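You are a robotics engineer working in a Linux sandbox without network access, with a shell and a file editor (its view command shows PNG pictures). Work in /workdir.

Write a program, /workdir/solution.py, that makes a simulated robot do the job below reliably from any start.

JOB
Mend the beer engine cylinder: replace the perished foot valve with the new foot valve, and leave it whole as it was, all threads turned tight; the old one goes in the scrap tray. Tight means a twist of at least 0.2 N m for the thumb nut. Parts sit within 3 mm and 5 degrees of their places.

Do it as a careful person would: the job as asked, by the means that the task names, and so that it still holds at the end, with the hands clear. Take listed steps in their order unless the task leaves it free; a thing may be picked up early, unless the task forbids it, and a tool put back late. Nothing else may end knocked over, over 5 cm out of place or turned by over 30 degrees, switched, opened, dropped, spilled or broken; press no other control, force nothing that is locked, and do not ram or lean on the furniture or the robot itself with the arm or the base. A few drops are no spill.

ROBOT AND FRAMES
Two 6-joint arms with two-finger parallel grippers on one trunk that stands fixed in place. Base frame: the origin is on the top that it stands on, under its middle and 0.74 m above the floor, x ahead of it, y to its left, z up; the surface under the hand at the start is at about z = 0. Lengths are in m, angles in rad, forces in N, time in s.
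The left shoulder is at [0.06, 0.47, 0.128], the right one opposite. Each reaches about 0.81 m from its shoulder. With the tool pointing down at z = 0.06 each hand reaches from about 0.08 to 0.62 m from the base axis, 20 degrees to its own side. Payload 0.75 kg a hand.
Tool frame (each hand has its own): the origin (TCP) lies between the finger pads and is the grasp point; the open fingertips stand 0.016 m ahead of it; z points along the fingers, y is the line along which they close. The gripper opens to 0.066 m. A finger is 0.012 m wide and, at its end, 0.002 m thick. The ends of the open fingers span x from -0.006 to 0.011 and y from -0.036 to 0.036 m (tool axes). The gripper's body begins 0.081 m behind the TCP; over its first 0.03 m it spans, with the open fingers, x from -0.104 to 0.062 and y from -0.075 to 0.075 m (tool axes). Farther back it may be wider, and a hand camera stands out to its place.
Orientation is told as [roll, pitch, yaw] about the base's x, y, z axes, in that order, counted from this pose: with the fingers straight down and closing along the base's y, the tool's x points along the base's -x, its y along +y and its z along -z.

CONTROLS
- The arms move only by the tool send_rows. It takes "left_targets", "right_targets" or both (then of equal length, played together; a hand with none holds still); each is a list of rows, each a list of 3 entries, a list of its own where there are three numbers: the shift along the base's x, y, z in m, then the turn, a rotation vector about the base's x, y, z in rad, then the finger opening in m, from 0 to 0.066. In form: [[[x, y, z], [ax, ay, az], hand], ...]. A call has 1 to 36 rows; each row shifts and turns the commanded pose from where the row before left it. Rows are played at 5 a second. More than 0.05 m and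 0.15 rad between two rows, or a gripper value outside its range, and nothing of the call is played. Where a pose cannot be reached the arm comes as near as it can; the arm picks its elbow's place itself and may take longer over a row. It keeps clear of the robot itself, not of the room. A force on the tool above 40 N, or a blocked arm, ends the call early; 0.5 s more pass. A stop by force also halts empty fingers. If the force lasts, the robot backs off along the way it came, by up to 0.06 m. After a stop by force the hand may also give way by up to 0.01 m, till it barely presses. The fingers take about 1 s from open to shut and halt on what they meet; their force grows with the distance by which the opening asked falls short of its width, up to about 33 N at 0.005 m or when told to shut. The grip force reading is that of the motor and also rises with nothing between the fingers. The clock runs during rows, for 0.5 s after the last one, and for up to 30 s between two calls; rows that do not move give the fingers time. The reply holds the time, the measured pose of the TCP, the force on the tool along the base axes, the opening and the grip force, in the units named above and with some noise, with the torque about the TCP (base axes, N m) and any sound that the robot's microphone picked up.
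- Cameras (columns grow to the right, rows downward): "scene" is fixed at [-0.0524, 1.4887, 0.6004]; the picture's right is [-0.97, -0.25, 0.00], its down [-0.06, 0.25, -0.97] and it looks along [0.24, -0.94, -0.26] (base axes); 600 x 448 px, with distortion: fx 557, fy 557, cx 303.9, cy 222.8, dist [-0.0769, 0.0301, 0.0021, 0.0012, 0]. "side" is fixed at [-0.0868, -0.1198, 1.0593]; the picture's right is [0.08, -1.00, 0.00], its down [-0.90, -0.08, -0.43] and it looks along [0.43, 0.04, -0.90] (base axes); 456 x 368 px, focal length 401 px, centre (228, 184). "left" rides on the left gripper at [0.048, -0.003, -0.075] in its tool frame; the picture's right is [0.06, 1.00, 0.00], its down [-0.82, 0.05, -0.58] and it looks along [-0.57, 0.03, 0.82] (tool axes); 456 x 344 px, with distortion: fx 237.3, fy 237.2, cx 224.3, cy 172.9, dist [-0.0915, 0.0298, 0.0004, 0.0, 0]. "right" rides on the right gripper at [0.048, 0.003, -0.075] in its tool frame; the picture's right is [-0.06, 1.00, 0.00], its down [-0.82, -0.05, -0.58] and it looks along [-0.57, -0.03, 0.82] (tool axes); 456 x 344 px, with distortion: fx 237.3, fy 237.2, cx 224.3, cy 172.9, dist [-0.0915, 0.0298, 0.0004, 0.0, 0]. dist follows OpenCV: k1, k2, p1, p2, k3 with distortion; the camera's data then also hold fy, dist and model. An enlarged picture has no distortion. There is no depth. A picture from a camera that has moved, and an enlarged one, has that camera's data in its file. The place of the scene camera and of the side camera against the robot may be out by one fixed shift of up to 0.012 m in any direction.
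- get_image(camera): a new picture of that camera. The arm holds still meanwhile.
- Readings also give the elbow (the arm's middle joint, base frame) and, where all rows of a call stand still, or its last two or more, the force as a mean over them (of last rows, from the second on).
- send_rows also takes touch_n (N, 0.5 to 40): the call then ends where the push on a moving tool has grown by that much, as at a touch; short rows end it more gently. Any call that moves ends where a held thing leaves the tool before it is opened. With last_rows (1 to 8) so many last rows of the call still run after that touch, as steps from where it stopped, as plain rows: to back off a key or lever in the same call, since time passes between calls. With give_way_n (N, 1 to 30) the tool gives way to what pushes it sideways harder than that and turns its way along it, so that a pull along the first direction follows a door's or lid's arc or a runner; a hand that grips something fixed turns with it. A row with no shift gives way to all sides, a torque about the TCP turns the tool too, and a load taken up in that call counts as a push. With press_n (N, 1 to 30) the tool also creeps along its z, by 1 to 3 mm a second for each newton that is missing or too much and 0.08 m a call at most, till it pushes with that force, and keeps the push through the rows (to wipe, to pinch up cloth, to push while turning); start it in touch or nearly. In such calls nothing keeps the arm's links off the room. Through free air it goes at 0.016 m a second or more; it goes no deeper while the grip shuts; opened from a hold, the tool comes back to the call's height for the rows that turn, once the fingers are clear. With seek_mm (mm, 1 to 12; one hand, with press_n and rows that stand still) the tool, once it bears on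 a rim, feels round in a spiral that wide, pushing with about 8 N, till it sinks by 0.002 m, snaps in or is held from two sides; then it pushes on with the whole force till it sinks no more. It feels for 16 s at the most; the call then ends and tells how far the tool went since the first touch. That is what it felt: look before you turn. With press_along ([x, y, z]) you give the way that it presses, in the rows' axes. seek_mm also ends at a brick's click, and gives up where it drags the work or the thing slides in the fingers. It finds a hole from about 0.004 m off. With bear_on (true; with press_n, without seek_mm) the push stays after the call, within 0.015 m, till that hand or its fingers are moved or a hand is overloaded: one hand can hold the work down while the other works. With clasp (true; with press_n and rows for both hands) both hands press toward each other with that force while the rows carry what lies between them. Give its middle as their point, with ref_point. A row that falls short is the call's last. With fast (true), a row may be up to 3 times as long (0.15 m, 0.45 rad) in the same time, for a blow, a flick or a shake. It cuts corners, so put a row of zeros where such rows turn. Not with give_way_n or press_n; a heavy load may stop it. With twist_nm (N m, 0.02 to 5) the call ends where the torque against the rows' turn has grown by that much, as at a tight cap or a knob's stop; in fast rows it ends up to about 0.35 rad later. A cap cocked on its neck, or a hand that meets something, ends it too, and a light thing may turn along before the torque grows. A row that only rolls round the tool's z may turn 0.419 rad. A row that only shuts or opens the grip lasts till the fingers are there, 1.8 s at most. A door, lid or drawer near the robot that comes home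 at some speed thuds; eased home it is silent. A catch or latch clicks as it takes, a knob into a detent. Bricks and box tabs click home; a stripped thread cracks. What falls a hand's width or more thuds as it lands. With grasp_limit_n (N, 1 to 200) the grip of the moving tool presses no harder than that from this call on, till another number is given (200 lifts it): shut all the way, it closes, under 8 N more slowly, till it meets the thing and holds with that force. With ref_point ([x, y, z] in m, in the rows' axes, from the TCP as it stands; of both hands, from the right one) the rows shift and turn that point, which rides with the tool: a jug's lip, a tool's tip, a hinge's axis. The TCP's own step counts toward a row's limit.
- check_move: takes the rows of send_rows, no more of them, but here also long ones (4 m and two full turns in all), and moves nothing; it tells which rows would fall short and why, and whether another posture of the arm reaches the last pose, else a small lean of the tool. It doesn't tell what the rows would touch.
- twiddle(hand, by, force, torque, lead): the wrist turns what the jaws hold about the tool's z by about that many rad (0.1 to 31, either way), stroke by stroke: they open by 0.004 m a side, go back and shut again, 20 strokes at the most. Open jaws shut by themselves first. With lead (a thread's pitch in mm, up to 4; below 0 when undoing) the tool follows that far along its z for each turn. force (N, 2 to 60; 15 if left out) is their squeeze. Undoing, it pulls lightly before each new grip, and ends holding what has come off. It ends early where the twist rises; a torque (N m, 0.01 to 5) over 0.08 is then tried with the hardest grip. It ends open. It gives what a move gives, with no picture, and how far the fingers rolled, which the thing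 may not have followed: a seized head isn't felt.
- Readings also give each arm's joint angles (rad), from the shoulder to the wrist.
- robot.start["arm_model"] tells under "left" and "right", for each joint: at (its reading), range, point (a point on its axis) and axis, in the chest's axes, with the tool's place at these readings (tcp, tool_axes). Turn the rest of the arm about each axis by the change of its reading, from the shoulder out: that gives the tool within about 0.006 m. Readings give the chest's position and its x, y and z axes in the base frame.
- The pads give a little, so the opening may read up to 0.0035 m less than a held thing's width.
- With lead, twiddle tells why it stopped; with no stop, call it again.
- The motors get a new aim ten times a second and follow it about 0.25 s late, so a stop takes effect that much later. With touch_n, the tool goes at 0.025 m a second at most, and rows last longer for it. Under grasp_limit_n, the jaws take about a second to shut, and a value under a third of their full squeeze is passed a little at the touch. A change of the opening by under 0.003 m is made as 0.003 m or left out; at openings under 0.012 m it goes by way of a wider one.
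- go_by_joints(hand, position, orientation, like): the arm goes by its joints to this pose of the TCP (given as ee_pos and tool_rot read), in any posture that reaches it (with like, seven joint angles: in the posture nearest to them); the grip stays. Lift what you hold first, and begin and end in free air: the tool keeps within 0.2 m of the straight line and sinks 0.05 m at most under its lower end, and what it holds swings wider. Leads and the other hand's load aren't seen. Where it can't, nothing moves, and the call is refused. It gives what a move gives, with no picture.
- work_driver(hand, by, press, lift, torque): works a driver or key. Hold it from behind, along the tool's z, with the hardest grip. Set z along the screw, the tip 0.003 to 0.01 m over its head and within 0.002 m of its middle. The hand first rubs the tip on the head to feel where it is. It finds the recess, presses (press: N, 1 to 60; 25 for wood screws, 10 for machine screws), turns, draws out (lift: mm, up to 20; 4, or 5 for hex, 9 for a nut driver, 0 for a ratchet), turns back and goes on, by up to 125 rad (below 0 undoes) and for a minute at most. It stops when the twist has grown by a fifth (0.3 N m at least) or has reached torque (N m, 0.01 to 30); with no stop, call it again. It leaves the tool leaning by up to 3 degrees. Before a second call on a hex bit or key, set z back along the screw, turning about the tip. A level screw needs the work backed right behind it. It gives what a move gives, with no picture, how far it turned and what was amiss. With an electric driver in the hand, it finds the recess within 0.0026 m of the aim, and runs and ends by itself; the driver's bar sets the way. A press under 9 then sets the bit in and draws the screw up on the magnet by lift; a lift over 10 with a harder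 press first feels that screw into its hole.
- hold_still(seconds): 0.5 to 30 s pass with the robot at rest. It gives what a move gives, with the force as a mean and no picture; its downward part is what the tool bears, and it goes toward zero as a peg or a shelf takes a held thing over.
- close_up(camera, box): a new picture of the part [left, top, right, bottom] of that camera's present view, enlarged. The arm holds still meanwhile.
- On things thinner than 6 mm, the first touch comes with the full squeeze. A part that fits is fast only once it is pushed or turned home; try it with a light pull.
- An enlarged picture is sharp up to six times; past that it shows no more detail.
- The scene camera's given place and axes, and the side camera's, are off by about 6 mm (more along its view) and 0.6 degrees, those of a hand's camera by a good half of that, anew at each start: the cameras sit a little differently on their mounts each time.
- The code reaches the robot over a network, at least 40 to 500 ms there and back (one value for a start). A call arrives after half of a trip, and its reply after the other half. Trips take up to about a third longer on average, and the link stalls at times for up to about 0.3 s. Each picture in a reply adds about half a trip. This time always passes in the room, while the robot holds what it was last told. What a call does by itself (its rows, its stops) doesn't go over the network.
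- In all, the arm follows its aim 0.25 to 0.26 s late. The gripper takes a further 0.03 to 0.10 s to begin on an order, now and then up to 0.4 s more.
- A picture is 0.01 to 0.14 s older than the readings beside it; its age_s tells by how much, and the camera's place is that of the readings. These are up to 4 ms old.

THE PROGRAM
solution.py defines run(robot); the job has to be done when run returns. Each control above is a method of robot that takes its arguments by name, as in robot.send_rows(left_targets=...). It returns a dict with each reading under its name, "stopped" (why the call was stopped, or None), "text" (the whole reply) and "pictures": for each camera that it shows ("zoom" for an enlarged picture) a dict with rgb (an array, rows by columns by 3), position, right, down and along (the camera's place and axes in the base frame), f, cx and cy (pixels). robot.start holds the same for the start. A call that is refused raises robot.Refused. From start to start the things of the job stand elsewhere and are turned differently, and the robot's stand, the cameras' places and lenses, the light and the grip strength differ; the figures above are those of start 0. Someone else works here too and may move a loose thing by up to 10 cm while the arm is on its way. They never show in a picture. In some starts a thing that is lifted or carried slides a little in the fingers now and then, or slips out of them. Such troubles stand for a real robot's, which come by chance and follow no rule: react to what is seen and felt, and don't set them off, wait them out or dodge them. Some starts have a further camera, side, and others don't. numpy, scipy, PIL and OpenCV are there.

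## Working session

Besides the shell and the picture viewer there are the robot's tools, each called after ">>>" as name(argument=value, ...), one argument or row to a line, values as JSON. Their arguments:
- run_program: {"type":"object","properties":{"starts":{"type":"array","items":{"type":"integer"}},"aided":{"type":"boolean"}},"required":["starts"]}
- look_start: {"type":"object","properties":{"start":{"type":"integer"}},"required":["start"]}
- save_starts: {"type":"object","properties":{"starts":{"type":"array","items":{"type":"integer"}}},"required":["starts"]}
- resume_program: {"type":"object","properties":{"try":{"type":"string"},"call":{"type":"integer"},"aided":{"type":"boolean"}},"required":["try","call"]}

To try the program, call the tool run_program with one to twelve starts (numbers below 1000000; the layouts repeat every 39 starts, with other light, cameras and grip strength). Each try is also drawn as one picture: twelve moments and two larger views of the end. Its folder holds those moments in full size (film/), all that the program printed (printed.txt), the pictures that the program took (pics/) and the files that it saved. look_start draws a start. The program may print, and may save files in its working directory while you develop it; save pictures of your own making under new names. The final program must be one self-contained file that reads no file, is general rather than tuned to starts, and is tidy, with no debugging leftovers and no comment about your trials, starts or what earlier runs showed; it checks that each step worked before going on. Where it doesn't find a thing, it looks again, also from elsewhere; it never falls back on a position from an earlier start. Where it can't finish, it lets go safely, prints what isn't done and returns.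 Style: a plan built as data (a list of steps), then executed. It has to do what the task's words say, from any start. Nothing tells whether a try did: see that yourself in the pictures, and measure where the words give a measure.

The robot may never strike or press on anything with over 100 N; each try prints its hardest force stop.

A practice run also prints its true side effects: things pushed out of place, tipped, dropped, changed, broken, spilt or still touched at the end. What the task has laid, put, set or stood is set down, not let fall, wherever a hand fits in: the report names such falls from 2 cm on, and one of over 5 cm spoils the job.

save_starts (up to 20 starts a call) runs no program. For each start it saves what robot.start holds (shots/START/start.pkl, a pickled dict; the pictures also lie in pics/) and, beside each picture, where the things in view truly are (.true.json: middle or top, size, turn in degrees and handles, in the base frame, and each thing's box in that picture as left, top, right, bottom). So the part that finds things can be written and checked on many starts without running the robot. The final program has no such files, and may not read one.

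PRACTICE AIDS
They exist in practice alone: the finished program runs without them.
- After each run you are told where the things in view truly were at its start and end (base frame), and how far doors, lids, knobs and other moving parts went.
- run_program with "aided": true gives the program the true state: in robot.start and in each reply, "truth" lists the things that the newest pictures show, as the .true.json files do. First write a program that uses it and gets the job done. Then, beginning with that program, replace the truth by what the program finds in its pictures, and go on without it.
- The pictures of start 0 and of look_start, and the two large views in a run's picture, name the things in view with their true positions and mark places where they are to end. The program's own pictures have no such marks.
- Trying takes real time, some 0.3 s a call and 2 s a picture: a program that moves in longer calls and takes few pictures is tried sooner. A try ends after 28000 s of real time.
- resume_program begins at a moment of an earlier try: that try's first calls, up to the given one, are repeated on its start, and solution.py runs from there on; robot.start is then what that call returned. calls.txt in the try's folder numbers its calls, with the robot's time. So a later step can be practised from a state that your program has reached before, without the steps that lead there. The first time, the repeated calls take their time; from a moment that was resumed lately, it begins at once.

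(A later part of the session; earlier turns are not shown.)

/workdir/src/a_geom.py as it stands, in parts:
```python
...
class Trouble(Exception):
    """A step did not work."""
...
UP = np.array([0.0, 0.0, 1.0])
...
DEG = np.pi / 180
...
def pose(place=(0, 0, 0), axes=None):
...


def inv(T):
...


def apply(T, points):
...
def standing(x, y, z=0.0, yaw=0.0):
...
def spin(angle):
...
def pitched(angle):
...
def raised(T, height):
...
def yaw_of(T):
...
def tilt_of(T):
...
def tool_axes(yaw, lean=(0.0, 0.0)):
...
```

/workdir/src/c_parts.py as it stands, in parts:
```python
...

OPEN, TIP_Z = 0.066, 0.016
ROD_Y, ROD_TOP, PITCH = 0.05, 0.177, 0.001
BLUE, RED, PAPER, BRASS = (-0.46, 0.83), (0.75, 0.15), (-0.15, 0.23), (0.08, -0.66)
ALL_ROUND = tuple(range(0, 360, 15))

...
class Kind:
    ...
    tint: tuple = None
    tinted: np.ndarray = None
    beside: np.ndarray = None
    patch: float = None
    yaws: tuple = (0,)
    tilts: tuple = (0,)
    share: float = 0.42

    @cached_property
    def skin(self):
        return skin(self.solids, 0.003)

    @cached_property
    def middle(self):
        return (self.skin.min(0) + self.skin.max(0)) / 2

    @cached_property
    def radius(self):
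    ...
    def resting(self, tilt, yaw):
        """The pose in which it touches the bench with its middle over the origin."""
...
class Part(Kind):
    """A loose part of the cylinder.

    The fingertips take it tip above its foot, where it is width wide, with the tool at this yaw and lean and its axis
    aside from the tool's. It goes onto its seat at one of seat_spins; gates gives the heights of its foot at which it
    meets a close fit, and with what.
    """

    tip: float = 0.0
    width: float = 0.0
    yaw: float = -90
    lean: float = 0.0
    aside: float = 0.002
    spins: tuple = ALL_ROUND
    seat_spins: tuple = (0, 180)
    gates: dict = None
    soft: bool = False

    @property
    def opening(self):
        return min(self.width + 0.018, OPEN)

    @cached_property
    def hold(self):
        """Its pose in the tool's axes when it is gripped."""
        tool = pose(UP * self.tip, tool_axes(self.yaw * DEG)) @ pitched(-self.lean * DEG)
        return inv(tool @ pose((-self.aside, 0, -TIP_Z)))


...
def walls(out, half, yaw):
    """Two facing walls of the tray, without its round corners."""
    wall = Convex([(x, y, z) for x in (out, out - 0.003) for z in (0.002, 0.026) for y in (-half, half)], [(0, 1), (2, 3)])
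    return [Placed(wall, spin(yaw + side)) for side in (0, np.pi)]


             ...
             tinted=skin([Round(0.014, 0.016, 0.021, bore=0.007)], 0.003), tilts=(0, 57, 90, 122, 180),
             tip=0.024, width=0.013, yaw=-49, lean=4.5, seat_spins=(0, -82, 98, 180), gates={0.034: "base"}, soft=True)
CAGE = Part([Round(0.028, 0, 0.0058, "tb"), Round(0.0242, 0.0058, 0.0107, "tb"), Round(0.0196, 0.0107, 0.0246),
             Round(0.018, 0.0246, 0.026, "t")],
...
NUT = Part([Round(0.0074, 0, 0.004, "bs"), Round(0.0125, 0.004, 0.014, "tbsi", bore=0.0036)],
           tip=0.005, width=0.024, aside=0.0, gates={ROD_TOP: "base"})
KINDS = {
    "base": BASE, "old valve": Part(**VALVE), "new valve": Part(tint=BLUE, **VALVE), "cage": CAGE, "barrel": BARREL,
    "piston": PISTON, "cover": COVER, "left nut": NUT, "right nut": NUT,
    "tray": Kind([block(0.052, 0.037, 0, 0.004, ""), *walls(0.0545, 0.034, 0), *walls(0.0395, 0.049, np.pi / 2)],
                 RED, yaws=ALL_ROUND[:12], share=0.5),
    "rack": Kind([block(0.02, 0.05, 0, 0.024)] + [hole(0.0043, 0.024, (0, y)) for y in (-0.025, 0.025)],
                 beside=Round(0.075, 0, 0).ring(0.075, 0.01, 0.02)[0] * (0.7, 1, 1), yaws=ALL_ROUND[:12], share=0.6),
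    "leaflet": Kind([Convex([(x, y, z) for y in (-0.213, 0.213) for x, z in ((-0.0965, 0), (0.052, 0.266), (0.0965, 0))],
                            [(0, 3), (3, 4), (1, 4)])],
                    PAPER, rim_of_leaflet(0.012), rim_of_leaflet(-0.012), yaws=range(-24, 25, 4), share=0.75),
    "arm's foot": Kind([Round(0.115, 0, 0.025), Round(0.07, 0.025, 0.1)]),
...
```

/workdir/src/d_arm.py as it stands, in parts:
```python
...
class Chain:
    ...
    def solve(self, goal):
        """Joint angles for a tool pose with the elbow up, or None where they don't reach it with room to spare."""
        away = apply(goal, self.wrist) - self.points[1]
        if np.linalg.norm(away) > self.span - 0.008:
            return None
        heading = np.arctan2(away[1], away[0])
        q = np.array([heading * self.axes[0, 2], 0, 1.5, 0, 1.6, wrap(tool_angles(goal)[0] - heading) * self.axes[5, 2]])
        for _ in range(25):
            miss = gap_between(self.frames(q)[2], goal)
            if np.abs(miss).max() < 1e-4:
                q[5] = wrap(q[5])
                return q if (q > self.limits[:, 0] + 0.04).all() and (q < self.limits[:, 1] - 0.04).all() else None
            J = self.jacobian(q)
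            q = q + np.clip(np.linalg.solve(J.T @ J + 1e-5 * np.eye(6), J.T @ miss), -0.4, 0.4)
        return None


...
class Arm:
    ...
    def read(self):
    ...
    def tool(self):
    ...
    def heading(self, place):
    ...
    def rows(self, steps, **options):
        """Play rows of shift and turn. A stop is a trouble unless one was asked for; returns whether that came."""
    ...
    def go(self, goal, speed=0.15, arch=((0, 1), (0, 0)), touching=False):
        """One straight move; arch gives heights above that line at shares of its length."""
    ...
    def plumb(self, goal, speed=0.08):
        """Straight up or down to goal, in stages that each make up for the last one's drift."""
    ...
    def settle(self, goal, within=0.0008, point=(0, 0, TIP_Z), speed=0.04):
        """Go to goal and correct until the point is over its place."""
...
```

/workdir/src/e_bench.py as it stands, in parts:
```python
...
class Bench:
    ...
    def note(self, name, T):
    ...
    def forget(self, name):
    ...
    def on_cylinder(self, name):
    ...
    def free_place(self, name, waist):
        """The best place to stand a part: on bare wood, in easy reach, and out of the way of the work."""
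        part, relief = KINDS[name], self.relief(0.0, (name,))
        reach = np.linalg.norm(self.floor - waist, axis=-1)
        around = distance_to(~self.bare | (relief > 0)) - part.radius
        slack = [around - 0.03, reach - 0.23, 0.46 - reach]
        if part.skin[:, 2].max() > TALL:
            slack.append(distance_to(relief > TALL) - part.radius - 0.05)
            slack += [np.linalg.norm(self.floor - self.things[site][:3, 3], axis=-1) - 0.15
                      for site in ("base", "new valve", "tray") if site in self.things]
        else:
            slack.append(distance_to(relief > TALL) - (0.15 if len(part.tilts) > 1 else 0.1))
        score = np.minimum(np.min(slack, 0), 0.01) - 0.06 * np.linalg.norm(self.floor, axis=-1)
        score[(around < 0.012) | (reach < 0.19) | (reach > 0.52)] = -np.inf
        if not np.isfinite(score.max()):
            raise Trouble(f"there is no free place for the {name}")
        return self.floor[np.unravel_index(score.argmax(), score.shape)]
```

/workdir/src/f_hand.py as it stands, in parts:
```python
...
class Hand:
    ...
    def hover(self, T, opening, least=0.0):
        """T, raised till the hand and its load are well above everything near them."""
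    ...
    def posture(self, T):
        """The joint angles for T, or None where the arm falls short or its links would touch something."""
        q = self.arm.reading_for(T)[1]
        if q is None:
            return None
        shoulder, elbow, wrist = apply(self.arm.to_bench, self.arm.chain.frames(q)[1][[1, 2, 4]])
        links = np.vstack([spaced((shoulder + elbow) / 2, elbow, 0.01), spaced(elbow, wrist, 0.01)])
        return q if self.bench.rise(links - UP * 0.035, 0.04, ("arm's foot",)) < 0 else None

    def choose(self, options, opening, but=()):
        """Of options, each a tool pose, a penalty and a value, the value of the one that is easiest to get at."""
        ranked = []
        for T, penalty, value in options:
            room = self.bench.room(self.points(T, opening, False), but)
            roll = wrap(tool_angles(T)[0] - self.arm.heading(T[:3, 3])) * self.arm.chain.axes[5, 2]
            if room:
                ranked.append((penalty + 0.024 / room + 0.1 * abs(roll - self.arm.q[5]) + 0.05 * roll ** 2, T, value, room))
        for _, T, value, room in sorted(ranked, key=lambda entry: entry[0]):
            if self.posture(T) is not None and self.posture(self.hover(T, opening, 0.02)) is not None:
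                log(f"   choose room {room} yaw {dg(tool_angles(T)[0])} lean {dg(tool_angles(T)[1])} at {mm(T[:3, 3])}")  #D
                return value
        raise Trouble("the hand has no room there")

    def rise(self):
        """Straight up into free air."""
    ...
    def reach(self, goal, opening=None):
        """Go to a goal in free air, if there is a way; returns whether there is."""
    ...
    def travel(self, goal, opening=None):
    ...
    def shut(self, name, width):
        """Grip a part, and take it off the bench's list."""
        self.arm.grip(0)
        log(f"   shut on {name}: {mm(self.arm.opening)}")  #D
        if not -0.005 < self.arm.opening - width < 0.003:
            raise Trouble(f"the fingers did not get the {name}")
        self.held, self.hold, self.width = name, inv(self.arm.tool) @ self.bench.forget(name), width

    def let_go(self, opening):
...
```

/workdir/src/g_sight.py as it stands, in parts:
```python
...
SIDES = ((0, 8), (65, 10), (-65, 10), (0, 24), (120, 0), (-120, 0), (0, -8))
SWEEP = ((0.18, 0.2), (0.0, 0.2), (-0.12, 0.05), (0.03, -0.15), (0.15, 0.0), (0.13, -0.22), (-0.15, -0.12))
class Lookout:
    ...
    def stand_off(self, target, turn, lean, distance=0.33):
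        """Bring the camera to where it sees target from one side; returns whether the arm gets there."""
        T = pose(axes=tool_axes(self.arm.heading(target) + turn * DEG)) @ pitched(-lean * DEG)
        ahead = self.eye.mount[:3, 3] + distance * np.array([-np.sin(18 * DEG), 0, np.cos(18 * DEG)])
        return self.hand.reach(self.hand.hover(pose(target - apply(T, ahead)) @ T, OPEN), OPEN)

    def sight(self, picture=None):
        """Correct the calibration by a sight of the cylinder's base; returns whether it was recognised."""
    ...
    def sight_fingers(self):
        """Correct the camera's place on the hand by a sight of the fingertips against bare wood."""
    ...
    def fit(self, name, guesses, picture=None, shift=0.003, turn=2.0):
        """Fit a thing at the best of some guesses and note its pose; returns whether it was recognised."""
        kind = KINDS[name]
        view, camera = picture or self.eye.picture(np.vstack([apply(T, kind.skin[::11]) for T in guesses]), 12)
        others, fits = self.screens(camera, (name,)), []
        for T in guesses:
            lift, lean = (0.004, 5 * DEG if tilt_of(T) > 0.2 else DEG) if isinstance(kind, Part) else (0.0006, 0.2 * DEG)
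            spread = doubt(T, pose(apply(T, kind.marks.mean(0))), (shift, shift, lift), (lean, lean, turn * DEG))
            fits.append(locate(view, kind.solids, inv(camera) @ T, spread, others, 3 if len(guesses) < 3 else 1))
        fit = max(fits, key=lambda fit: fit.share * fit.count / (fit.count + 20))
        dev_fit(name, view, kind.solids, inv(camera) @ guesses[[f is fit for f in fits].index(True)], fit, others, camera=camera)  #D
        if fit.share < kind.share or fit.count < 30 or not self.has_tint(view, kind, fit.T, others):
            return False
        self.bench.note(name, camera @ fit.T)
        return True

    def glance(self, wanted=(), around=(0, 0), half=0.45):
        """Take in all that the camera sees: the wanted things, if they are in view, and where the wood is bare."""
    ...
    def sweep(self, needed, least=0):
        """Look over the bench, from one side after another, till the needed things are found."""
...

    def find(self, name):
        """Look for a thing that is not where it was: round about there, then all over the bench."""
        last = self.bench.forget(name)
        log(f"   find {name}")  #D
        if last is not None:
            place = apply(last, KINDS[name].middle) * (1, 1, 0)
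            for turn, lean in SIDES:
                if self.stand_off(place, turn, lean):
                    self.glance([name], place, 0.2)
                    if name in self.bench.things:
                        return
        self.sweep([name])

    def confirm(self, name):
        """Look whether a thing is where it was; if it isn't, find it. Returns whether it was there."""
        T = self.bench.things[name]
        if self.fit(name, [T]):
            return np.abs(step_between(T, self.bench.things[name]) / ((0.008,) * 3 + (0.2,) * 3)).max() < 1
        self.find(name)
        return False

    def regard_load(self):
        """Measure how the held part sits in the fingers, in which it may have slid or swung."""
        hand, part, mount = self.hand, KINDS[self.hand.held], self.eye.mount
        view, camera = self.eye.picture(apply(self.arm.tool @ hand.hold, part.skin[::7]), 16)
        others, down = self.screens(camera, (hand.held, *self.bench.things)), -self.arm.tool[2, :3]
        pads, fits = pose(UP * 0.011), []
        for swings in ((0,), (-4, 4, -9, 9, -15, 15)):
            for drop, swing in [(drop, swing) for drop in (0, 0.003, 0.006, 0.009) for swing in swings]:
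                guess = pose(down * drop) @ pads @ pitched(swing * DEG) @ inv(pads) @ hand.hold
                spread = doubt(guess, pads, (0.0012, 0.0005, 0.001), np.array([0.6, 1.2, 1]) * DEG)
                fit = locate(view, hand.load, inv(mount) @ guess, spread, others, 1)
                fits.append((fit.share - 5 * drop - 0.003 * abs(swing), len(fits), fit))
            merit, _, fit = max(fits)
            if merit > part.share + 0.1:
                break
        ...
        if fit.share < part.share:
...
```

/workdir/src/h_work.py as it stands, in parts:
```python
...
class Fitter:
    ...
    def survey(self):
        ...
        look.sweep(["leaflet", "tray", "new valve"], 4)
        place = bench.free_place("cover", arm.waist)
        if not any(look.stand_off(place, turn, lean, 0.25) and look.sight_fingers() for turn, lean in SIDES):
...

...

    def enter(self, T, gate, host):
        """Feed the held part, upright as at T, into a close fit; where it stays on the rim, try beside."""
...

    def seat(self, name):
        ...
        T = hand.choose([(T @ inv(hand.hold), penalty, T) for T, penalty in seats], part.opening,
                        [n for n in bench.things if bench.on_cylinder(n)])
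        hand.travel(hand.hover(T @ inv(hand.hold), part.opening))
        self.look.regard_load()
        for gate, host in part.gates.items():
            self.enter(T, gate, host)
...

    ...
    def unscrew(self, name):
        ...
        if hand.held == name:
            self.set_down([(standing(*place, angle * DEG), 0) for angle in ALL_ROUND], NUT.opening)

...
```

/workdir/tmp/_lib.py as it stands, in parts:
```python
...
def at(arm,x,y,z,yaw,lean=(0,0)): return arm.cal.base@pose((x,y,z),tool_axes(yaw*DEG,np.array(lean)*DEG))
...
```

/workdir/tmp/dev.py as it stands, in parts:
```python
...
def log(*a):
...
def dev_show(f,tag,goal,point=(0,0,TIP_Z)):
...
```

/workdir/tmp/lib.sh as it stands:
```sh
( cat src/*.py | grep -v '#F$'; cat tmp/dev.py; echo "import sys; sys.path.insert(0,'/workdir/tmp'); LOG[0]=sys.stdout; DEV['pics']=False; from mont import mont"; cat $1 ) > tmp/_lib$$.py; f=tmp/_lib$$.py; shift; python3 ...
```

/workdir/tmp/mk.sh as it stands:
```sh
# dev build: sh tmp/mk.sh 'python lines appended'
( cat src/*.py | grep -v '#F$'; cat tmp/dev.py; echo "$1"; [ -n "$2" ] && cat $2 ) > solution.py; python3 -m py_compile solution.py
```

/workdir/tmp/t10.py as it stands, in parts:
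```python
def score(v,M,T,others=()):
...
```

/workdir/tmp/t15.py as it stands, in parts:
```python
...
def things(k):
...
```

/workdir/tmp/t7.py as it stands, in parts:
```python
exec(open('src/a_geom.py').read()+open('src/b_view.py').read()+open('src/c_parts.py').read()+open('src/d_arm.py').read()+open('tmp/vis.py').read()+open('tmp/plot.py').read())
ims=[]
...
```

View /workdir/tmp/m.png

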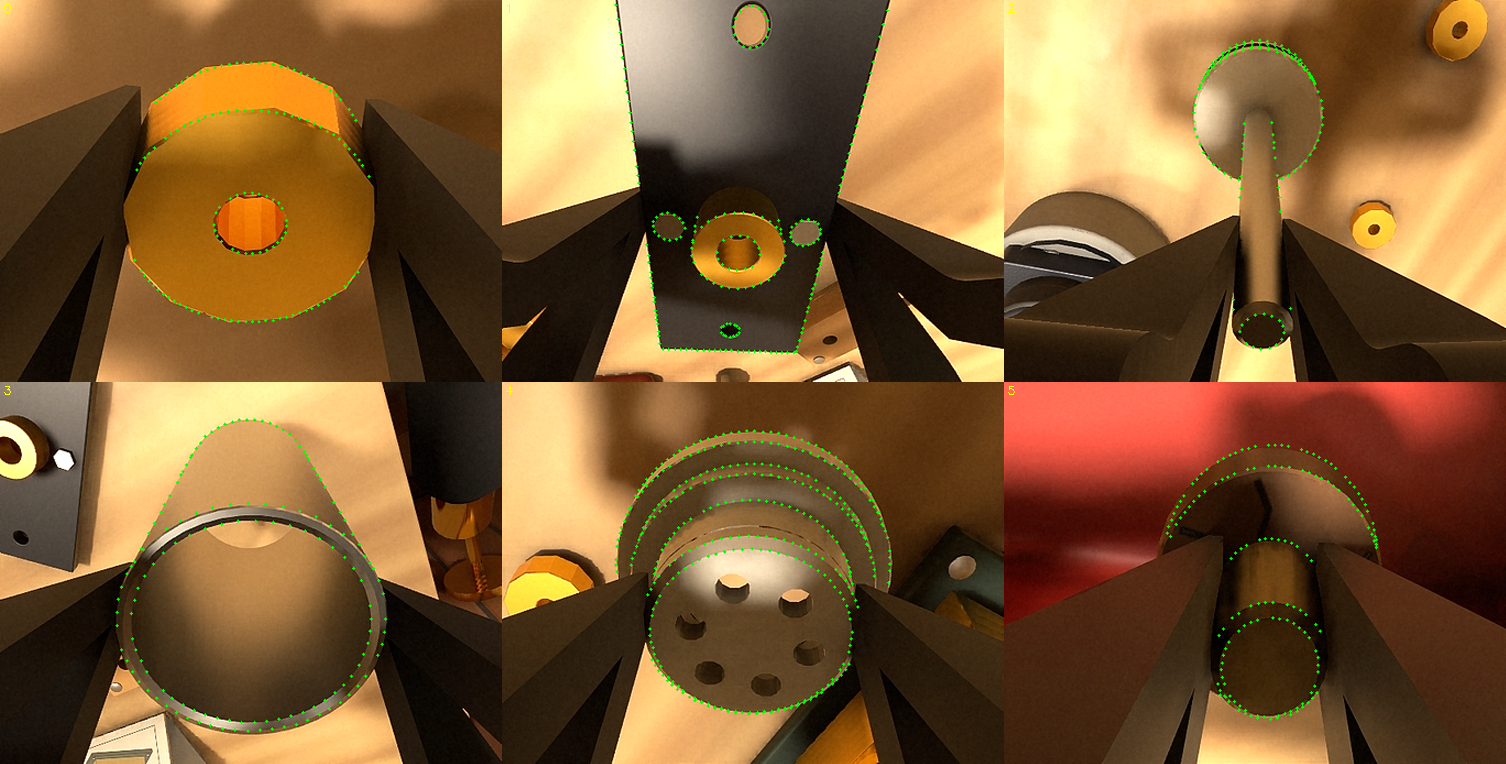

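```bash
cd /workdir && python3 - <<'E'
p='src/d_arm.py'; s=open(p).read()
s=s.replace("if np.linalg.norm(away) > self.span - 0.008:","if np.linalg.norm(away) > self.span - 0.008 or np.hypot(*away[:2]) < 0.11:")
open(p,'w').write(s)
p='src/f_hand.py'; s=open(p).read()
s=s.replace('''        self.held, self.hold, self.width = name, inv(self.arm.tool) @ self.bench.forget(name), width
''','''        hold = inv(self.arm.tool) @ self.bench.forget(name)
        gripped = apply(hold, UP * apply(inv(hold), PADS)[2])
        self.held, self.hold, self.width = name, pose((0, -gripped[1], 0)) @ hold, width
''')
open(p,'w').write(s)
p='src/c_parts.py'; s=open(p).read()
s=s.replace("OPEN, TIP_Z = 0.066, 0.016","OPEN, TIP_Z, PADS = 0.066, 0.016, UP * 0.011")
open(p,'w').write(s)
p='src/g_sight.py'; s=open(p).read()
s=s.replace("pads, fits = pose(UP * 0.011), []","pads, fits = pose(PADS), []")
open(p,'w').write(s)
E
sh tmp/mk.sh 'RESUME=("023_start0",8)'; export OMP_NUM_THREADS=1; (sh tmp/lib.sh tmp/mock.py q 25 38 20 30 18 > tmp/mA.txt 2>&1 &)
```

```text
(no output)
```

>>> resume_program(
  try="023_start0",
  call=286,
)

```text
start 0: the program ran to its end; ended at 561 s after 58 calls; force stops 1, the hardest at 48 N; side effects: none; picture: runs/024_start0/film.png
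truly, at the start (base frame, m): foot valve middle [0.47, 0.219, 0.017], turned 52.0 degrees; steel barrel middle [0.3, 0.162, 0.097], turned -94.0 degrees; piston middle [0.3, 0.161, 0.136], turned -94.0 degrees; top cover middle [0.3, 0.162, 0.165], turned -94.0 degrees; thumb nut middle [0.304, 0.211, 0.172], turned -94.0 degrees; thumb nut middle [0.296, 0.112, 0.172], turned -94.0 degrees; scrap tray top [0.414, 0.114, 0.004], turned 49.0 degrees; tasting glass middle [0.285, -0.645, 0.035], turned 86.0 degrees; tasting glass middle [0.373, -0.652, 0.035], turned 86.0 degrees; tasting glass middle [0.197, -0.638, 0.035], turned 86.0 degrees; valve spindle middle [0.344, -0.243, 0.043], turned 86.0 degrees; coil spring middle [0.286, -0.239, 0.037], turned 86.0 degrees; leaflet middle [0.577, -0.382, 0.133], turned -94.0 degrees; red miniature middle [0.365, -0.736, 0.053], turned -94.0 degrees; scrap tray middle [0.414, 0.114, 0.013], turned 49.0 degrees; sealing ring middle [0.29, -0.181, 0.033], turned 86.0 degrees
truly, at the end (base frame, m): foot valve middle [0.47, 0.219, 0.017], turned 52.0 degrees; valve cage middle [0.301, 0.162, 0.047], turned -93.0 degrees; steel barrel middle [0.204, 0.23, 0.058], turned -104.0 degrees; piston middle [0.071, 0.122, 0.076], turned -79.0 degrees; top cover middle [0.341, 0.365, 0.016], turned -49.0 degrees; thumb nut middle [0.16, 0.173, 0.007], turned 99.0 degrees; thumb nut middle [0.159, 0.068, 0.007], turned 82.0 degrees; scrap tray top [0.414, 0.114, 0.004], turned 49.0 degrees; tasting glass middle [0.285, -0.645, 0.035], turned 86.0 degrees; tasting glass middle [0.373, -0.652, 0.035], turned 86.0 degrees; tasting glass middle [0.197, -0.638, 0.035], turned 86.0 degrees; valve spindle middle [0.344, -0.243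, 0.043], turned 86.0 degrees; coil spring middle [0.286, -0.239, 0.037], turned 86.0 degrees; leaflet middle [0.577, -0.382, 0.133], turned -94.0 degrees; red miniature middle [0.365, -0.736, 0.053], turned -94.0 degrees; scrap tray middle [0.414, 0.114, 0.013], turned 49.0 degrees
Trouble while trying to put the perished valve in the scrap tray: the hand has no room there
Trouble while trying to put the perished valve in the scrap tray: the old valve does not stay where it is seen
Trouble while trying to put the perished valve in the scrap tray: the hand has no room there
Trouble while trying to put the perished valve in the scrap tray: the hand has no room there
Not done: put the perished valve in the scrap tray; fit the new valve; put back the valve cage; put back the barrel; put back the piston; put back the cover; screw the left nut tight; screw the right nut tight; take the hand clear
```

```bash
cd /workdir && wc -l runs/023_start0/calls.txt runs/024_start0/calls.txt; head -3 runs/023_start0/calls.txt; sed -n '284,288p' runs/023_start0/calls.txt; echo; head -3 runs/024_start0/calls.txt; grep -n "stop" runs/024_start0/calls.txt | head; sed -n '284,288p' runs/024_start0/calls.txt; head -8 runs/024_start0/log.txt | cut -c1-150; diff <(head -286 runs/023_start0/calls.txt) <(head -286 runs/024_start0/calls.txt) | head -12
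```

```text
  310 runs/023_start0/calls.txt
  344 runs/024_start0/calls.txt
  654 total
1 2.4 s send_rows
2 2.5 s get_image
3 5.4 s send_rows
284 415.2 s send_rows
285 416.3 s send_rows
286 416.3 s close_up
287 417.7 s send_rows
288 420.5 s send_rows

1 2.4 s send_rows
2 2.5 s get_image
3 5.4 s send_rows
284 415.9 s send_rows
285 416.9 s send_rows
286 417.0 s close_up
287 420.2 s send_rows
288 420.2 s close_up
STEP 8 put the perished valve in the scrap tray t=417 call 286 cpu 0
  [050_tray] share 0.79 n 281 d [ 4.2  7.7 -2. ] [ 0.3  0.5 -0. ] at [116.7 -39.7  -3.1] tilt 1.2 yaw 53.5
   choose room 0.028 yaw -49.0 lean [-3.4 -3. ] at [ 0.5 -0.6 58.1]
  [051_sight] share 0.79 n 404 d [-0.6  0.1 -0.7] [ 0.  -0.   0.1] 
  [052_old_valve] share 0.16 n 247 d [1.4 6.4 0.8] [-0.5 -0.  -0. ] at [ 1.4  6.4 18.8] tilt 0.5 yaw -0.0
   find old valve
  [053_old_valve] share 0.38 n 164 d [  5.6 -21.7   6.8] [ 0.1 -4.4 -4.9] at [85.3 36.4  9.8] tilt 53.4 yaw -31.5
  [054_old_valve] share 0.47 n 144 d [3.1 8.7 7.6] [-0.1 -8.1 -0. ] at [157.4 172.6  30.6] tilt 130.1 yaw -0.1
100,113c100,113
< 100 165.8 s send_rows
< 101 166.6 s go_by_joints
< 102 166.7 s close_up
< 103 167.2 s close_up
< 104 169.8 s send_rows
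< 105 171.6 s send_rows
< 106 172.5 s send_rows
< 107 173.3 s send_rows
< 108 174.1 s send_rows
< 109 174.9 s send_rows
< 110 175.7 s send_rows
```

View /workdir/runs/024_start0/film.png

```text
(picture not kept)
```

```bash
cd /workdir && sh tmp/mk.sh ''; cat tmp/mA.txt | cut -c1-200; cat > tmp/lg.sh <<'E'
# compact log: sh tmp/lg.sh run fromstep tostep
sed -n "/STEP $2 /,/STEP $3 /p" runs/$1/log.txt | grep -v "shut on .*nut\|glance\|^      \[" | sed 's/  */ /g; s/\[ /[/g; s/ \]/]/g; s/ cpu.*//' | cut -c1-150
E
```

```text
25 ok t=588 {}
38 ok t=590 {}
20 ok t=601 {}
30 FAIL find the things: there is no free place for the cover ['free_place'] t=29 {}
18 ok t=599 {}
```

>>> run_program(
  starts=[0],
)

```text
start 0: the program ran to its end; ended at 446 s after 321 calls; force stops 0; side effects: none; picture: runs/025_start0/film.png
truly, at the start (base frame, m): foot valve middle [0.47, 0.219, 0.017], turned 52.0 degrees; steel barrel middle [0.3, 0.162, 0.097], turned -94.0 degrees; piston middle [0.3, 0.161, 0.136], turned -94.0 degrees; top cover middle [0.3, 0.162, 0.165], turned -94.0 degrees; thumb nut middle [0.304, 0.211, 0.172], turned -94.0 degrees; thumb nut middle [0.296, 0.112, 0.172], turned -94.0 degrees; scrap tray top [0.414, 0.114, 0.004], turned 49.0 degrees; tasting glass middle [0.285, -0.645, 0.035], turned 86.0 degrees; tasting glass middle [0.373, -0.652, 0.035], turned 86.0 degrees; tasting glass middle [0.197, -0.638, 0.035], turned 86.0 degrees; valve spindle middle [0.344, -0.243, 0.043], turned 86.0 degrees; coil spring middle [0.286, -0.239, 0.037], turned 86.0 degrees; leaflet middle [0.577, -0.382, 0.133], turned -94.0 degrees; red miniature middle [0.365, -0.736, 0.053], turned -94.0 degrees; scrap tray middle [0.414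, 0.114, 0.013], turned 49.0 degrees; sealing ring middle [0.29, -0.181, 0.033], turned 86.0 degrees
truly, at the end (base frame, m): foot valve middle [0.47, 0.219, 0.017], turned 52.0 degrees; valve cage middle [0.199, 0.104, 0.013], turned -80.0 degrees; steel barrel middle [0.41, 0.451, 0.058], turned -34.0 degrees; piston middle [0.105, 0.093, 0.076], turned -97.0 degrees; top cover middle [0.349, 0.335, 0.016], turned -66.0 degrees; thumb nut middle [0.16, 0.172, 0.007], turned 142.0 degrees; thumb nut middle [0.176, 0.04, 0.007], turned -135.0 degrees; perished foot valve middle [0.395, 0.122, 0.018], turned -111.0 degrees; scrap tray top [0.416, 0.116, 0.004], turned 49.0 degrees; tasting glass middle [0.285, -0.645, 0.035], turned 86.0 degrees; tasting glass middle [0.373, -0.652, 0.035], turned 86.0 degrees; tasting glass middle [0.197, -0.638, 0.035], turned 86.0 degrees; valve spindle middle [0.344, -0.243, 0.043], turned 86.0 degrees; coil spring middle [0.286, -0.239, 0.037], turned 86.0 degrees; leaflet middle [0.577, -0.382, 0.133], turned -94.0 degrees; scrap tray middle [0.416, 0.116, 0.013], turned 49.0 degrees
Trouble while trying to put the perished valve in the scrap tray: the old valve is not in the tray
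Trouble while trying to put the perished valve in the scrap tray: the hand has no room there
Trouble while trying to put the perished valve in the scrap tray: the hand has no room there
Trouble while trying to put the perished valve in the scrap tray: the hand has no room there
Not done: put the perished valve in the scrap tray; fit the new valve; put back the valve cage; put back the barrel; put back the piston; put back the cover; screw the left nut tight; screw the right nut tight; take the hand clear
```

```bash
cd /workdir && sh tmp/lg.sh 025_start0 7 99 | head -32; cd runs/025_start0; python3 ../../tmp/mont.py ../../tmp/m.png 3 1 $(ls *.jpg | grep -v glance | tail -9)
```

```text
STEP 7 take out the valve cage t=341 call 240
 choose room 0.028 yaw -49.0 lean [-3.4 -3.] at [0.5 -0.6 66.1]
 [045_sight] share 0.78 n 481 d [0.5 0.3 0.2] [-0.1 0.1 -0.] 
 [046_cage] share 0.68 n 634 d [-0.9 0.8 0.2] [-0. -0.1 0.] at [-0.9 0.8 34.2] tilt 0.1 yaw 0.0
 grip at t=359 off [-0.4 0. 0.6] [0.2 -0. -0.1] F [-1.0, -1.3, -1.0] Tz -0.05 o 56.7 q5 0.06
 shut on cage: 37.6
 choose room 0.02 yaw -33.8 lean [-2.3 -4.] at [-95. -64.8 32.9]
 [047_held] share 0.66 n 557 d [-0.3 0.1 -0.4] [-0.2 0.1 0.1] at [3.6 -0. 32.2] tilt 175.3 yaw 131.2
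 lowered t=373 off [-0.1 -0.3 0.4] [-0.1 -0.1 -0.5] F [-0.6, 1.0, 7.8] Tz 0.03 o 37.6 q5 0.67
 bears t=374 off [0.1 -1. 0.2] [-0.3 -0.3 -0.4] F [-0.5, 1.1, 8.1] Tz 0.01 o 37.6 q5 0.67
 [048_cage] share 0.63 n 690 d [-0.4 -0.1 0.1] [0.3 0.4 -0.] at [-96.2 -65.1 0.3] tilt 0.1 yaw 14.6
STEP 8 put the perished valve in the scrap tray t=376 call 270
 [049_tray] share 0.86 n 267 d [6. 9.7 -3.4] [0.2 0.3 -0.2] at [118.4 -37.8 -4.4] tilt 0.9 yaw 53.5
 choose room 0.028 yaw -49.0 lean [-3.4 -3.] at [0.5 -0.6 58.1]
 [050_sight] share 0.75 n 393 d [-0.5 -0.2 -0.3] [-0. 0. 0.1] 
 [051_old_valve] share 0.82 n 254 d [-0.3 0.1 0.] [-0. -0. 0.] at [-0.3 0.1 18.] tilt 0.0 yaw 0.0
 grip at t=392 off [-0.4 0.6 -1.1] [0.3 0. -0.2] F [0.6, -3.2, 2.5] Tz -0.09 o 30.7 q5 0.05
 shut on old valve: 9.5
 choose room 0.02 yaw -30.0 lean [-2. -3.6] at [118.3 -37.8 38.3]
 [052_held] share 0.49 n 216 d [-1.5 -0. -1.6] [-0. -3.5 0.4] at [1.2 -0.1 37.1] tilt 179.3 yaw 131.3
 lowered t=406 off [2.1 -2.3 6.2] [-0.6 -0.5 0.1] F [-1.9, 1.1, 8.8] Tz 0.01 o 9.5 q5 0.27
 bears t=407 off [2.1 -2.3 6.2] [-0.6 -0.5 0.1] F [-2.2, 1.5, 8.8] Tz -0.01 o 9.5 q5 0.27
 [053_old_valve] share 0.14 n 385 d [-8.6 -3.6 -4.3] [-0.8 0.8 0.] at [112. -43.9 1.4] tilt 1.4 yaw 19.3
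 find old valve
 [054_old_valve] share 0.45 n 165 d [16.8 6.1 5.2] [0.5 -1.6 -1.2] at [196. 63. 8.2] tilt 55.4 yaw -0.4
TROUBLE the old valve is not in the tray t 412.3 call 301 at [68.2 14.5 234.9] ['scrap:1491']
 [056_tray] share 0.77 n 286 d [0.9 0.1 1.5] [0.1 0.2 0.] at [119.3 -37.7 -3.] tilt 1.2 yaw 53.5
TROUBLE the hand has no room there t 430.4 call 311 at [-175.6 120.1 180.3] ['scrap:1484', 'fetch:1418', 'stand_up:1473', 'take:1398', 'choose:1092']
 [061_tray] share 0.75 n 287 d [0.1 -0.1 0.] [0. 0.2 -0.] at [119.3 -37.8 -2.9] tilt 1.3 yaw 53.5
TROUBLE the hand has no room there t 438.0 call 316 at [-182.5 125. 193.9] ['scrap:1484', 'fetch:1418', 'stand_up:1473', 'take:1398', 'choose:1092']
 [063_tray] share 0.73 n 291 d [0.5 -0.1 0.7] [-0.1 0. -0.1] at [119.8 -37.9 -2.2] tilt 1.3 yaw 53.5
TROUBLE the hand has no room there t 445.7 call 321 at [-178. 128.2 201.] ['scrap:1484', 'fetch:1418', 'stand_up:1473', 'take:1398', 'choose:1092']
```

View /workdir/tmp/m.png

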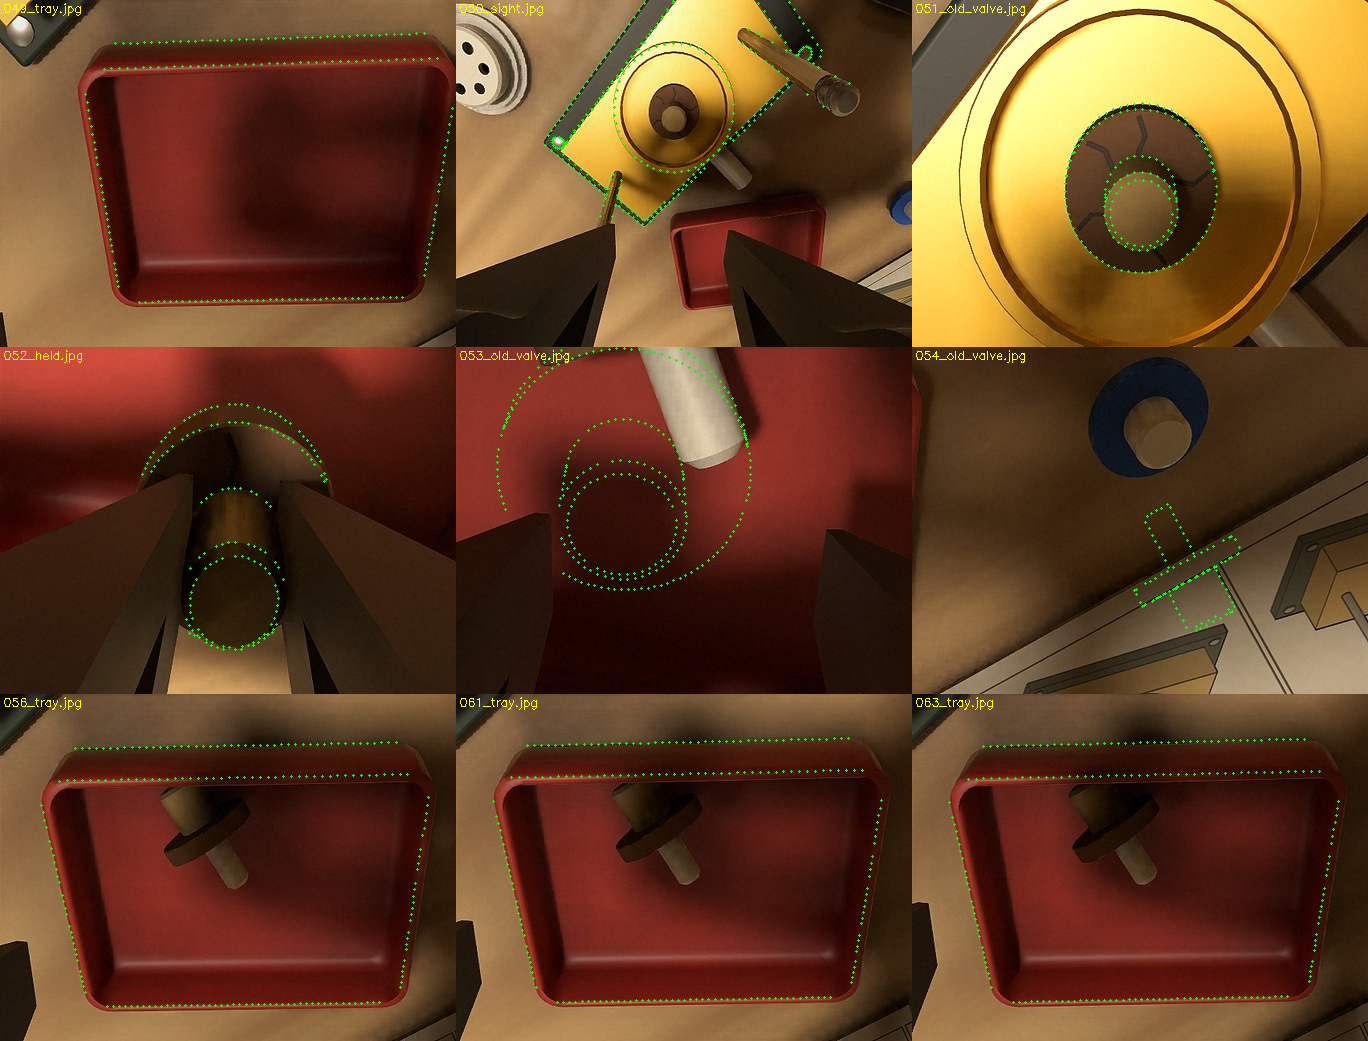

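```bash
cd /workdir && python3 - <<'E'
p='src/c_parts.py'; s=open(p).read()
s=s.replace("for y in (-half, half)], [(0, 1), (2, 3)])","for y in (-half, half)],\n                  [(0, 1), (2, 3), (6, 7)])")
s=s.replace("RED, yaws=ALL_ROUND[:12], share=0.5)","RED, yaws=ALL_ROUND[:12], share=0.42)").replace("yaws=ALL_ROUND[:12], share=0.6)","yaws=ALL_ROUND[:12], share=0.48)").replace("share=0.75)","share=0.65)")
s=s.replace("    soft: bool = False\n","    girth: tuple = None\n    soft: bool = False\n")
s=s.replace('''gates={0.034: "base"}, soft=True)''','''gates={0.034: "base"},
             girth=(0.0185, 0.028), soft=True)''')
s=s.replace('''    meets a close fit, and with what.''','''    meets a close fit, and with what. Where it lies, it is taken at the height and width that girth gives.''')
open(p,'w').write(s)

p='src/f_hand.py'; s=open(p).read()
s=s.replace('''the value of the one that is easiest to get at."""''','''the value of the one that is easiest to get at, or None."""''')
s=s.replace('''        raise Trouble("the hand has no room there")
''','''        return None
''')
open(p,'w').write(s)

p='src/g_sight.py'; s=open(p).read()
s=s.replace('''        return self.hand.reach(self.hand.hover(pose(target - apply(T, ahead)) @ T, OPEN), OPEN)
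''','''        return self.hand.reach(self.hand.hover(pose(target - apply(T, ahead)) @ T, OPEN), None if self.hand.held else OPEN)

    def views(self, target, distance=0.3):
        """Stand off from target on one side after another."""
        return (True for turn, lean in SIDES if self.stand_off(target, turn, lean, distance))
''')
s=s.replace("else (0.0006, 0.2 * DEG)","else (0.00005, 0.01 * DEG)")
s=s.replace("if fit.share < kind.share or fit.count < 30 or not","if fit.share < kind.share + 0.12 * (len(guesses) > 1) or fit.count < 30 or not")
a=s.index('    def find(self'); b=s.index('    def confirm')
s=s[:a]+'''    def find(self, name):
        """Look for a thing that is not where it was: toppled there, round about there, then all over the bench."""
        kind, last = KINDS[name], self.bench.forget(name)
        log(f"   find {name}")  #D
        place = apply(last, kind.middle) * (1, 1, 0)
        for _ in self.views(place):
            if self.fit(name, [pose((last - rest)[:3, 3] * (1, 1, 0)) @ rest for rest in kind.rests], None, 0.005, 6):
                return
            self.glance([name], place, 0.2)
            if name in self.bench.things:
                return
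        self.sweep([name])

'''+s[b:]
open(p,'w').write(s)

p='src/h_work.py'; s=open(p).read()
a=s.index('        place = bench.free_place("cover", arm.waist)'); b=s.index('    def enter(self')
s=s[:a]+'''        if not any(look.sight_fingers() for _ in look.views(self.clear_place("cage"), 0.25)):
            raise Trouble("the fingers were not made out")

    def clear_place(self, name):
        """A place to stand a part, which has just been seen to be free."""
        seen = None
        for x, y in SWEEP:
            place = self.bench.free_place(name, self.arm.waist)
            if place is not None and seen is not None and np.linalg.norm(place - seen) < 0.05:
                return place
            seen = np.array([x, y, 0]) if place is None else place
            if any(self.look.views(seen)):
                self.look.glance()
        if place is None:
            raise Trouble(f"there is no free place for the {name}")
        return place

    def grips(self, name):
        """The proper grips on an upright part, as options for the hand; each gives the part's pose and its hold."""
        part, T = KINDS[name], self.bench.things[name]
        if tilt_of(T) > 12 * DEG:
            return []
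        seated = self.bench.on_cylinder(name)
        poses = [standing(*T[:3, 3], angle * DEG + (0 if seated else yaw_of(T)))
                 for angle in (part.seat_spins if seated else part.spins)]
        return [(T @ inv(part.hold), 0.6 * (seated and k > 0), (T, part.hold)) for k, T in enumerate(poses)]

    def slanted_grips(self, name):
        """Grips across a round part in any pose; the best let it be set down the most upright."""
        part, T = KINDS[name], self.bench.things[name]
        tilt, options = tilt_of(T), []
        spins = [np.arctan2(-T[2, 1], -T[2, 0])] if np.sin(tilt) > 0.25 else np.array(ALL_ROUND) * DEG
        for slant in np.arange(0, np.pi, 6 * DEG):
            end = part.rest_for(slant)
            leans = abs(tilt - slant), abs(end - slant)
            for angle, flip in [(angle, flip) for angle in spins for flip in (0, np.pi) if max(leans) < MOST_LEAN]:
                hold = inv(pose(UP * part.girth[0]) @ pitched(-slant) @ pose(axes=tool_axes(flip)) @ pose(-PADS - (0.003, 0, 0)))
                options.append((T @ spin(angle) @ inv(hold), 2 * max(leans) + 3 * end, (T @ spin(angle), hold)))
        return options

    def best_grip(self, name, grips, opening):
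        bench = self.bench
        beside = [other for other in bench.things if other == name or bench.on_cylinder(name) and bench.on_cylinder(other)]
        return self.hand.choose(grips(name), opening, beside)

    def take(self, name, grips, width):
        """Grip a part and lift it clear; grips gives the ways to do so from where it is."""
        arm, bench, hand, look = self.arm, self.bench, self.hand, self.look
        opening = min(width + 0.018, OPEN)
        for _ in range(4):
            grip = self.best_grip(name, grips, opening)
            if grip is None:
                raise Trouble(f"the hand has no room at the {name}")
            T, hold = grip
            bench.note(name, T)
            hand.travel(hand.hover(T @ inv(hold), opening, 0.02), opening)
            if bench.on_cylinder(name):
                look.sight()
            if look.confirm(name):
                break
        else:
            raise Trouble(f"the {name} does not stay where it is seen")
        goal = bench.things[name] @ inv(hold)
        arm.plumb(raised(goal, 0.022))
        arm.settle(raised(goal, 0.022), 0.001)
        arm.settle(goal, speed=0.03)
        dev_show(self, "grip at", goal)  #D
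        hand.shut(name, width)
        arm.go(raised(arm.tool, 0.015), 0.03, touching=True)
        hand.rise()

    def set_down(self, places, opening, but=()):
        """Set the held part down in the best of some poses, each with its penalty."""
        hand, name = self.hand, self.hand.held
        T = hand.choose([(T @ inv(hand.hold), penalty, T) for T, penalty in places], opening, but)
        if T is None:
            raise Trouble(f"the hand has no room to set the {name} down")
        hand.travel(hand.hover(T @ inv(hand.hold), opening, 0.02))
        self.look.regard_load()
        self.lower(T)
        hand.let_go(opening)
        hand.rise()

    def lower(self, T):
        """Bring the held part straight down till it just bears on what is under it at T."""
        arm, goal = self.arm, T @ inv(self.hand.hold)
        if arm.tool[2, 3] > goal[2, 3] + 0.012:
            arm.plumb(raised(goal, 0.007), 0.06)
        arm.go(goal, 0.015, touching=True)
        for _ in range(5):
            height = arm.tool[2, 3]
            dev_show(self, "lowered", goal)  #D
            arm.rows([np.r_[0, 0, -0.0012, 0, 0, 0]])
            if height - arm.tool[2, 3] < 0.0005:
                break
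        dev_show(self, "bears", goal)  #D

    def put_by(self, name, place, tilt=0.0):
        """Set the held part down on the bench, and look how it has come to rest."""
        places = [(pose(place) @ KINDS[name].resting(tilt, angle * DEG), 0) for angle in ALL_ROUND]
        self.set_down(places, min(self.hand.width + 0.018, OPEN))
        self.look.confirm(name)

    def stand_up(self, name):
        """Have a part stand where the hand has room for the proper grip; one that lies is turned up in stages."""
        part, bench, hand = KINDS[name], self.bench, self.hand
        for _ in range(8):
            if hand.held != name:
                if self.best_grip(name, self.grips, part.opening) is not None:
                    return
                if part.girth is None:
                    raise Trouble(f"the hand has no room at the {name}")
                place = apply(bench.things[name], part.middle) * (1, 1, 0)
                if "rack" not in bench.things and any(self.look.views(place)):
                    self.look.glance(["rack"], place, 0.1)
                self.take(name, self.slanted_grips, part.girth[1])
            self.put_by(name, self.clear_place(name), part.rest_for(np.arccos(-hand.hold[2, 2])))
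        raise Trouble(f"the {name} does not stand")

    def fetch(self, name):
        """Have a part in the proper grip."""
        part, hand = KINDS[name], self.hand
        if hand.held != name or hand.width != part.width or tilt_of(inv(part.hold) @ hand.hold) > 10 * DEG:
            self.stand_up(name)
            self.take(name, self.grips, part.width)

    def park(self, name):
        """Take a part off the cylinder and stand it on the bench."""
        if self.hand.held == name or self.bench.on_cylinder(name):
            place = self.clear_place(name)
            self.fetch(name)
            self.put_by(name, place)

    def in_tray(self, name):
        place = apply(inv(self.bench.things["tray"]) @ self.bench.things[name], KINDS[name].middle)
        return np.abs(place / (0.05, 0.036, 0.035)).max() < 1

    def scrap(self, name):
        """Set a part down in the scrap tray."""
        arm, bench, look, part = self.arm, self.bench, self.look, KINDS[name]
        if self.hand.held != name and self.in_tray(name):
            return
        self.fetch(name)
        any(look.views(bench.things["tray"][:3, 3]))
        look.confirm("tray")
        tray = bench.things["tray"]
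        places = [(pose(apply(tray, (x, y, 0.004))) @ part.resting(-lean * DEG, arm.heading(tray[:3, 3])) @ spin(angle * DEG),
                   lean / 8 + 40 * np.hypot(x, y))
                  for x, y in ((0, 0), (0.02, 0), (-0.02, 0)) for lean in (0, 12, 24) for angle in ALL_ROUND[::2]]
        self.set_down(places, 0.026)
        any(look.views(tray[:3, 3]))
        look.confirm("tray")
        if not self.in_tray(name):
            look.confirm(name)
            raise Trouble(f"the {name} is not in the tray")

'''+s[b:]
s=s.replace('''                        [n for n in bench.things if bench.on_cylinder(n)])
''','''                        [n for n in bench.things if bench.on_cylinder(n)])
        if T is None:
            raise Trouble(f"the hand has no room at the {name}'s seat")
''')
s=s.replace('''            self.set_down([(standing(*place, angle * DEG), 0) for angle in ALL_ROUND], NUT.opening)''','''            self.put_by(name, place)''')
open(p,'w').write(s)

p='src/c_parts.py'; s=open(p).read()
s=s.replace('''    @cached_property
    def hold(self):''','''    def rest_for(self, slant):
        """The most upright tilt at which it can be set down from a grip at this slant to its axis."""
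        return min(self.tilts, key=lambda tilt: (abs(tilt * DEG - slant) > MOST_LEAN, tilt)) * DEG

    @cached_property
    def hold(self):''')
s=s.replace("ALL_ROUND = tuple","MOST_LEAN = 50 * DEG\nALL_ROUND = tuple")
open(p,'w').write(s)
p='src/e_bench.py'; s=open(p).read()
s=s.replace('''        if not np.isfinite(score.max()):
            raise Trouble(f"there is no free place for the {name}")
        return self.floor[np.unravel_index(score.argmax(), score.shape)]''','''        return self.floor[np.unravel_index(score.argmax(), score.shape)] if np.isfinite(score.max()) else None''')
s=s.replace("and out of the way of the work.","and out of the way of the work; or None.")
open(p,'w').write(s)
E
export OMP_NUM_THREADS=1; sh tmp/mk.sh ''; (sh tmp/lib.sh tmp/mock.py q 30 5 13 1 11 21 > tmp/mA.txt 2>&1 &); sleep 150; cat tmp/mA.txt | cut -c1-250
```

```text
30 ok t=592 {}
5 ok t=633 {}
13 ok t=618 {'alve upright/load-leaflet': 6}
1 ok t=654 {}
11 ok t=627 {}
21 ok t=632 {}
```

>>> run_program(
  starts=[1],
)

```text
start 1: the program ran to its end; ended at 121 s after 85 calls; force stops 0; side effects: cylinder valve is still touched; picture: runs/026_start1/film.png
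truly, at the start (base frame, m): foot valve middle [0.344, 0.364, 0.014], turned 38.0 degrees; valve cage middle [0.225, 0.242, 0.047], turned -88.0 degrees; steel barrel middle [0.225, 0.242, 0.097], turned -88.0 degrees; piston middle [0.225, 0.242, 0.136], turned -88.0 degrees; top cover middle [0.225, 0.242, 0.165], turned -88.0 degrees; thumb nut middle [0.223, 0.292, 0.172], turned -88.0 degrees; thumb nut middle [0.227, 0.192, 0.172], turned -88.0 degrees; scrap tray top [0.36, 0.081, 0.004], turned -119.0 degrees; tasting glass middle [0.307, -0.561, 0.035], turned 92.0 degrees; tasting glass middle [0.219, -0.564, 0.035], turned 92.0 degrees; tasting glass middle [0.395, -0.557, 0.035], turned 92.0 degrees; red miniature middle [0.398, -0.642, 0.053], turned -88.0 degrees; blue miniature middle [0.4, -0.708, 0.053], turned -88.0 degrees; leaflet middle [0.537, 0.202, 0.133], turned -88.0 degrees; leaflet middle [0.565, -0.264, 0.133], turned -88.0 degrees; green miniature middle [0.403, -0.774, 0.053], turned -88.0 degrees
truly, at the end (base frame, m): foot valve middle [0.343, 0.365, 0.014], turned 38.0 degrees; valve cage middle [0.225, 0.242, 0.047], turned -88.0 degrees; steel barrel middle [0.225, 0.242, 0.097], turned -88.0 degrees; piston middle [0.225, 0.242, 0.136], turned -88.0 degrees; top cover middle [0.225, 0.242, 0.165], turned -88.0 degrees; thumb nut middle [0.223, 0.292, 0.172], turned -88.0 degrees; thumb nut middle [0.227, 0.192, 0.172], turned -88.0 degrees; scrap tray top [0.36, 0.081, 0.004], turned -119.0 degrees; leaflet middle [0.537, 0.202, 0.133], turned -88.0 degrees; scrap tray middle [0.36, 0.081, 0.013], turned -119.0 degrees; tasting glass middle [0.307, -0.561, 0.035], turned 92.0 degrees; tasting glass middle [0.219, -0.564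, 0.035], turned 92.0 degrees; tasting glass middle [0.395, -0.557, 0.035], turned 92.0 degrees; red miniature middle [0.398, -0.642, 0.053], turned -88.0 degrees; blue miniature middle [0.4, -0.708, 0.053], turned -88.0 degrees; leaflet middle [0.565, -0.264, 0.133], turned -88.0 degrees
Trouble while trying to stand the new valve upright: the fingers did not get the new valve
Trouble while trying to stand the new valve upright: the fingers did not get the new valve
Trouble while trying to stand the new valve upright: the fingers did not get the new valve
Trouble while trying to stand the new valve upright: the fingers did not get the new valve
Not done: stand the new valve upright; take off the left nut; take off the right nut; take off the cover; take out the piston; take off the barrel; take out the valve cage; put the perished valve in the scrap tray; fit the new valve; put back the valve cage; put back the barrel; put back the piston; put back the cover; screw the left nut tight; screw the right nut tight; take the hand clear
```

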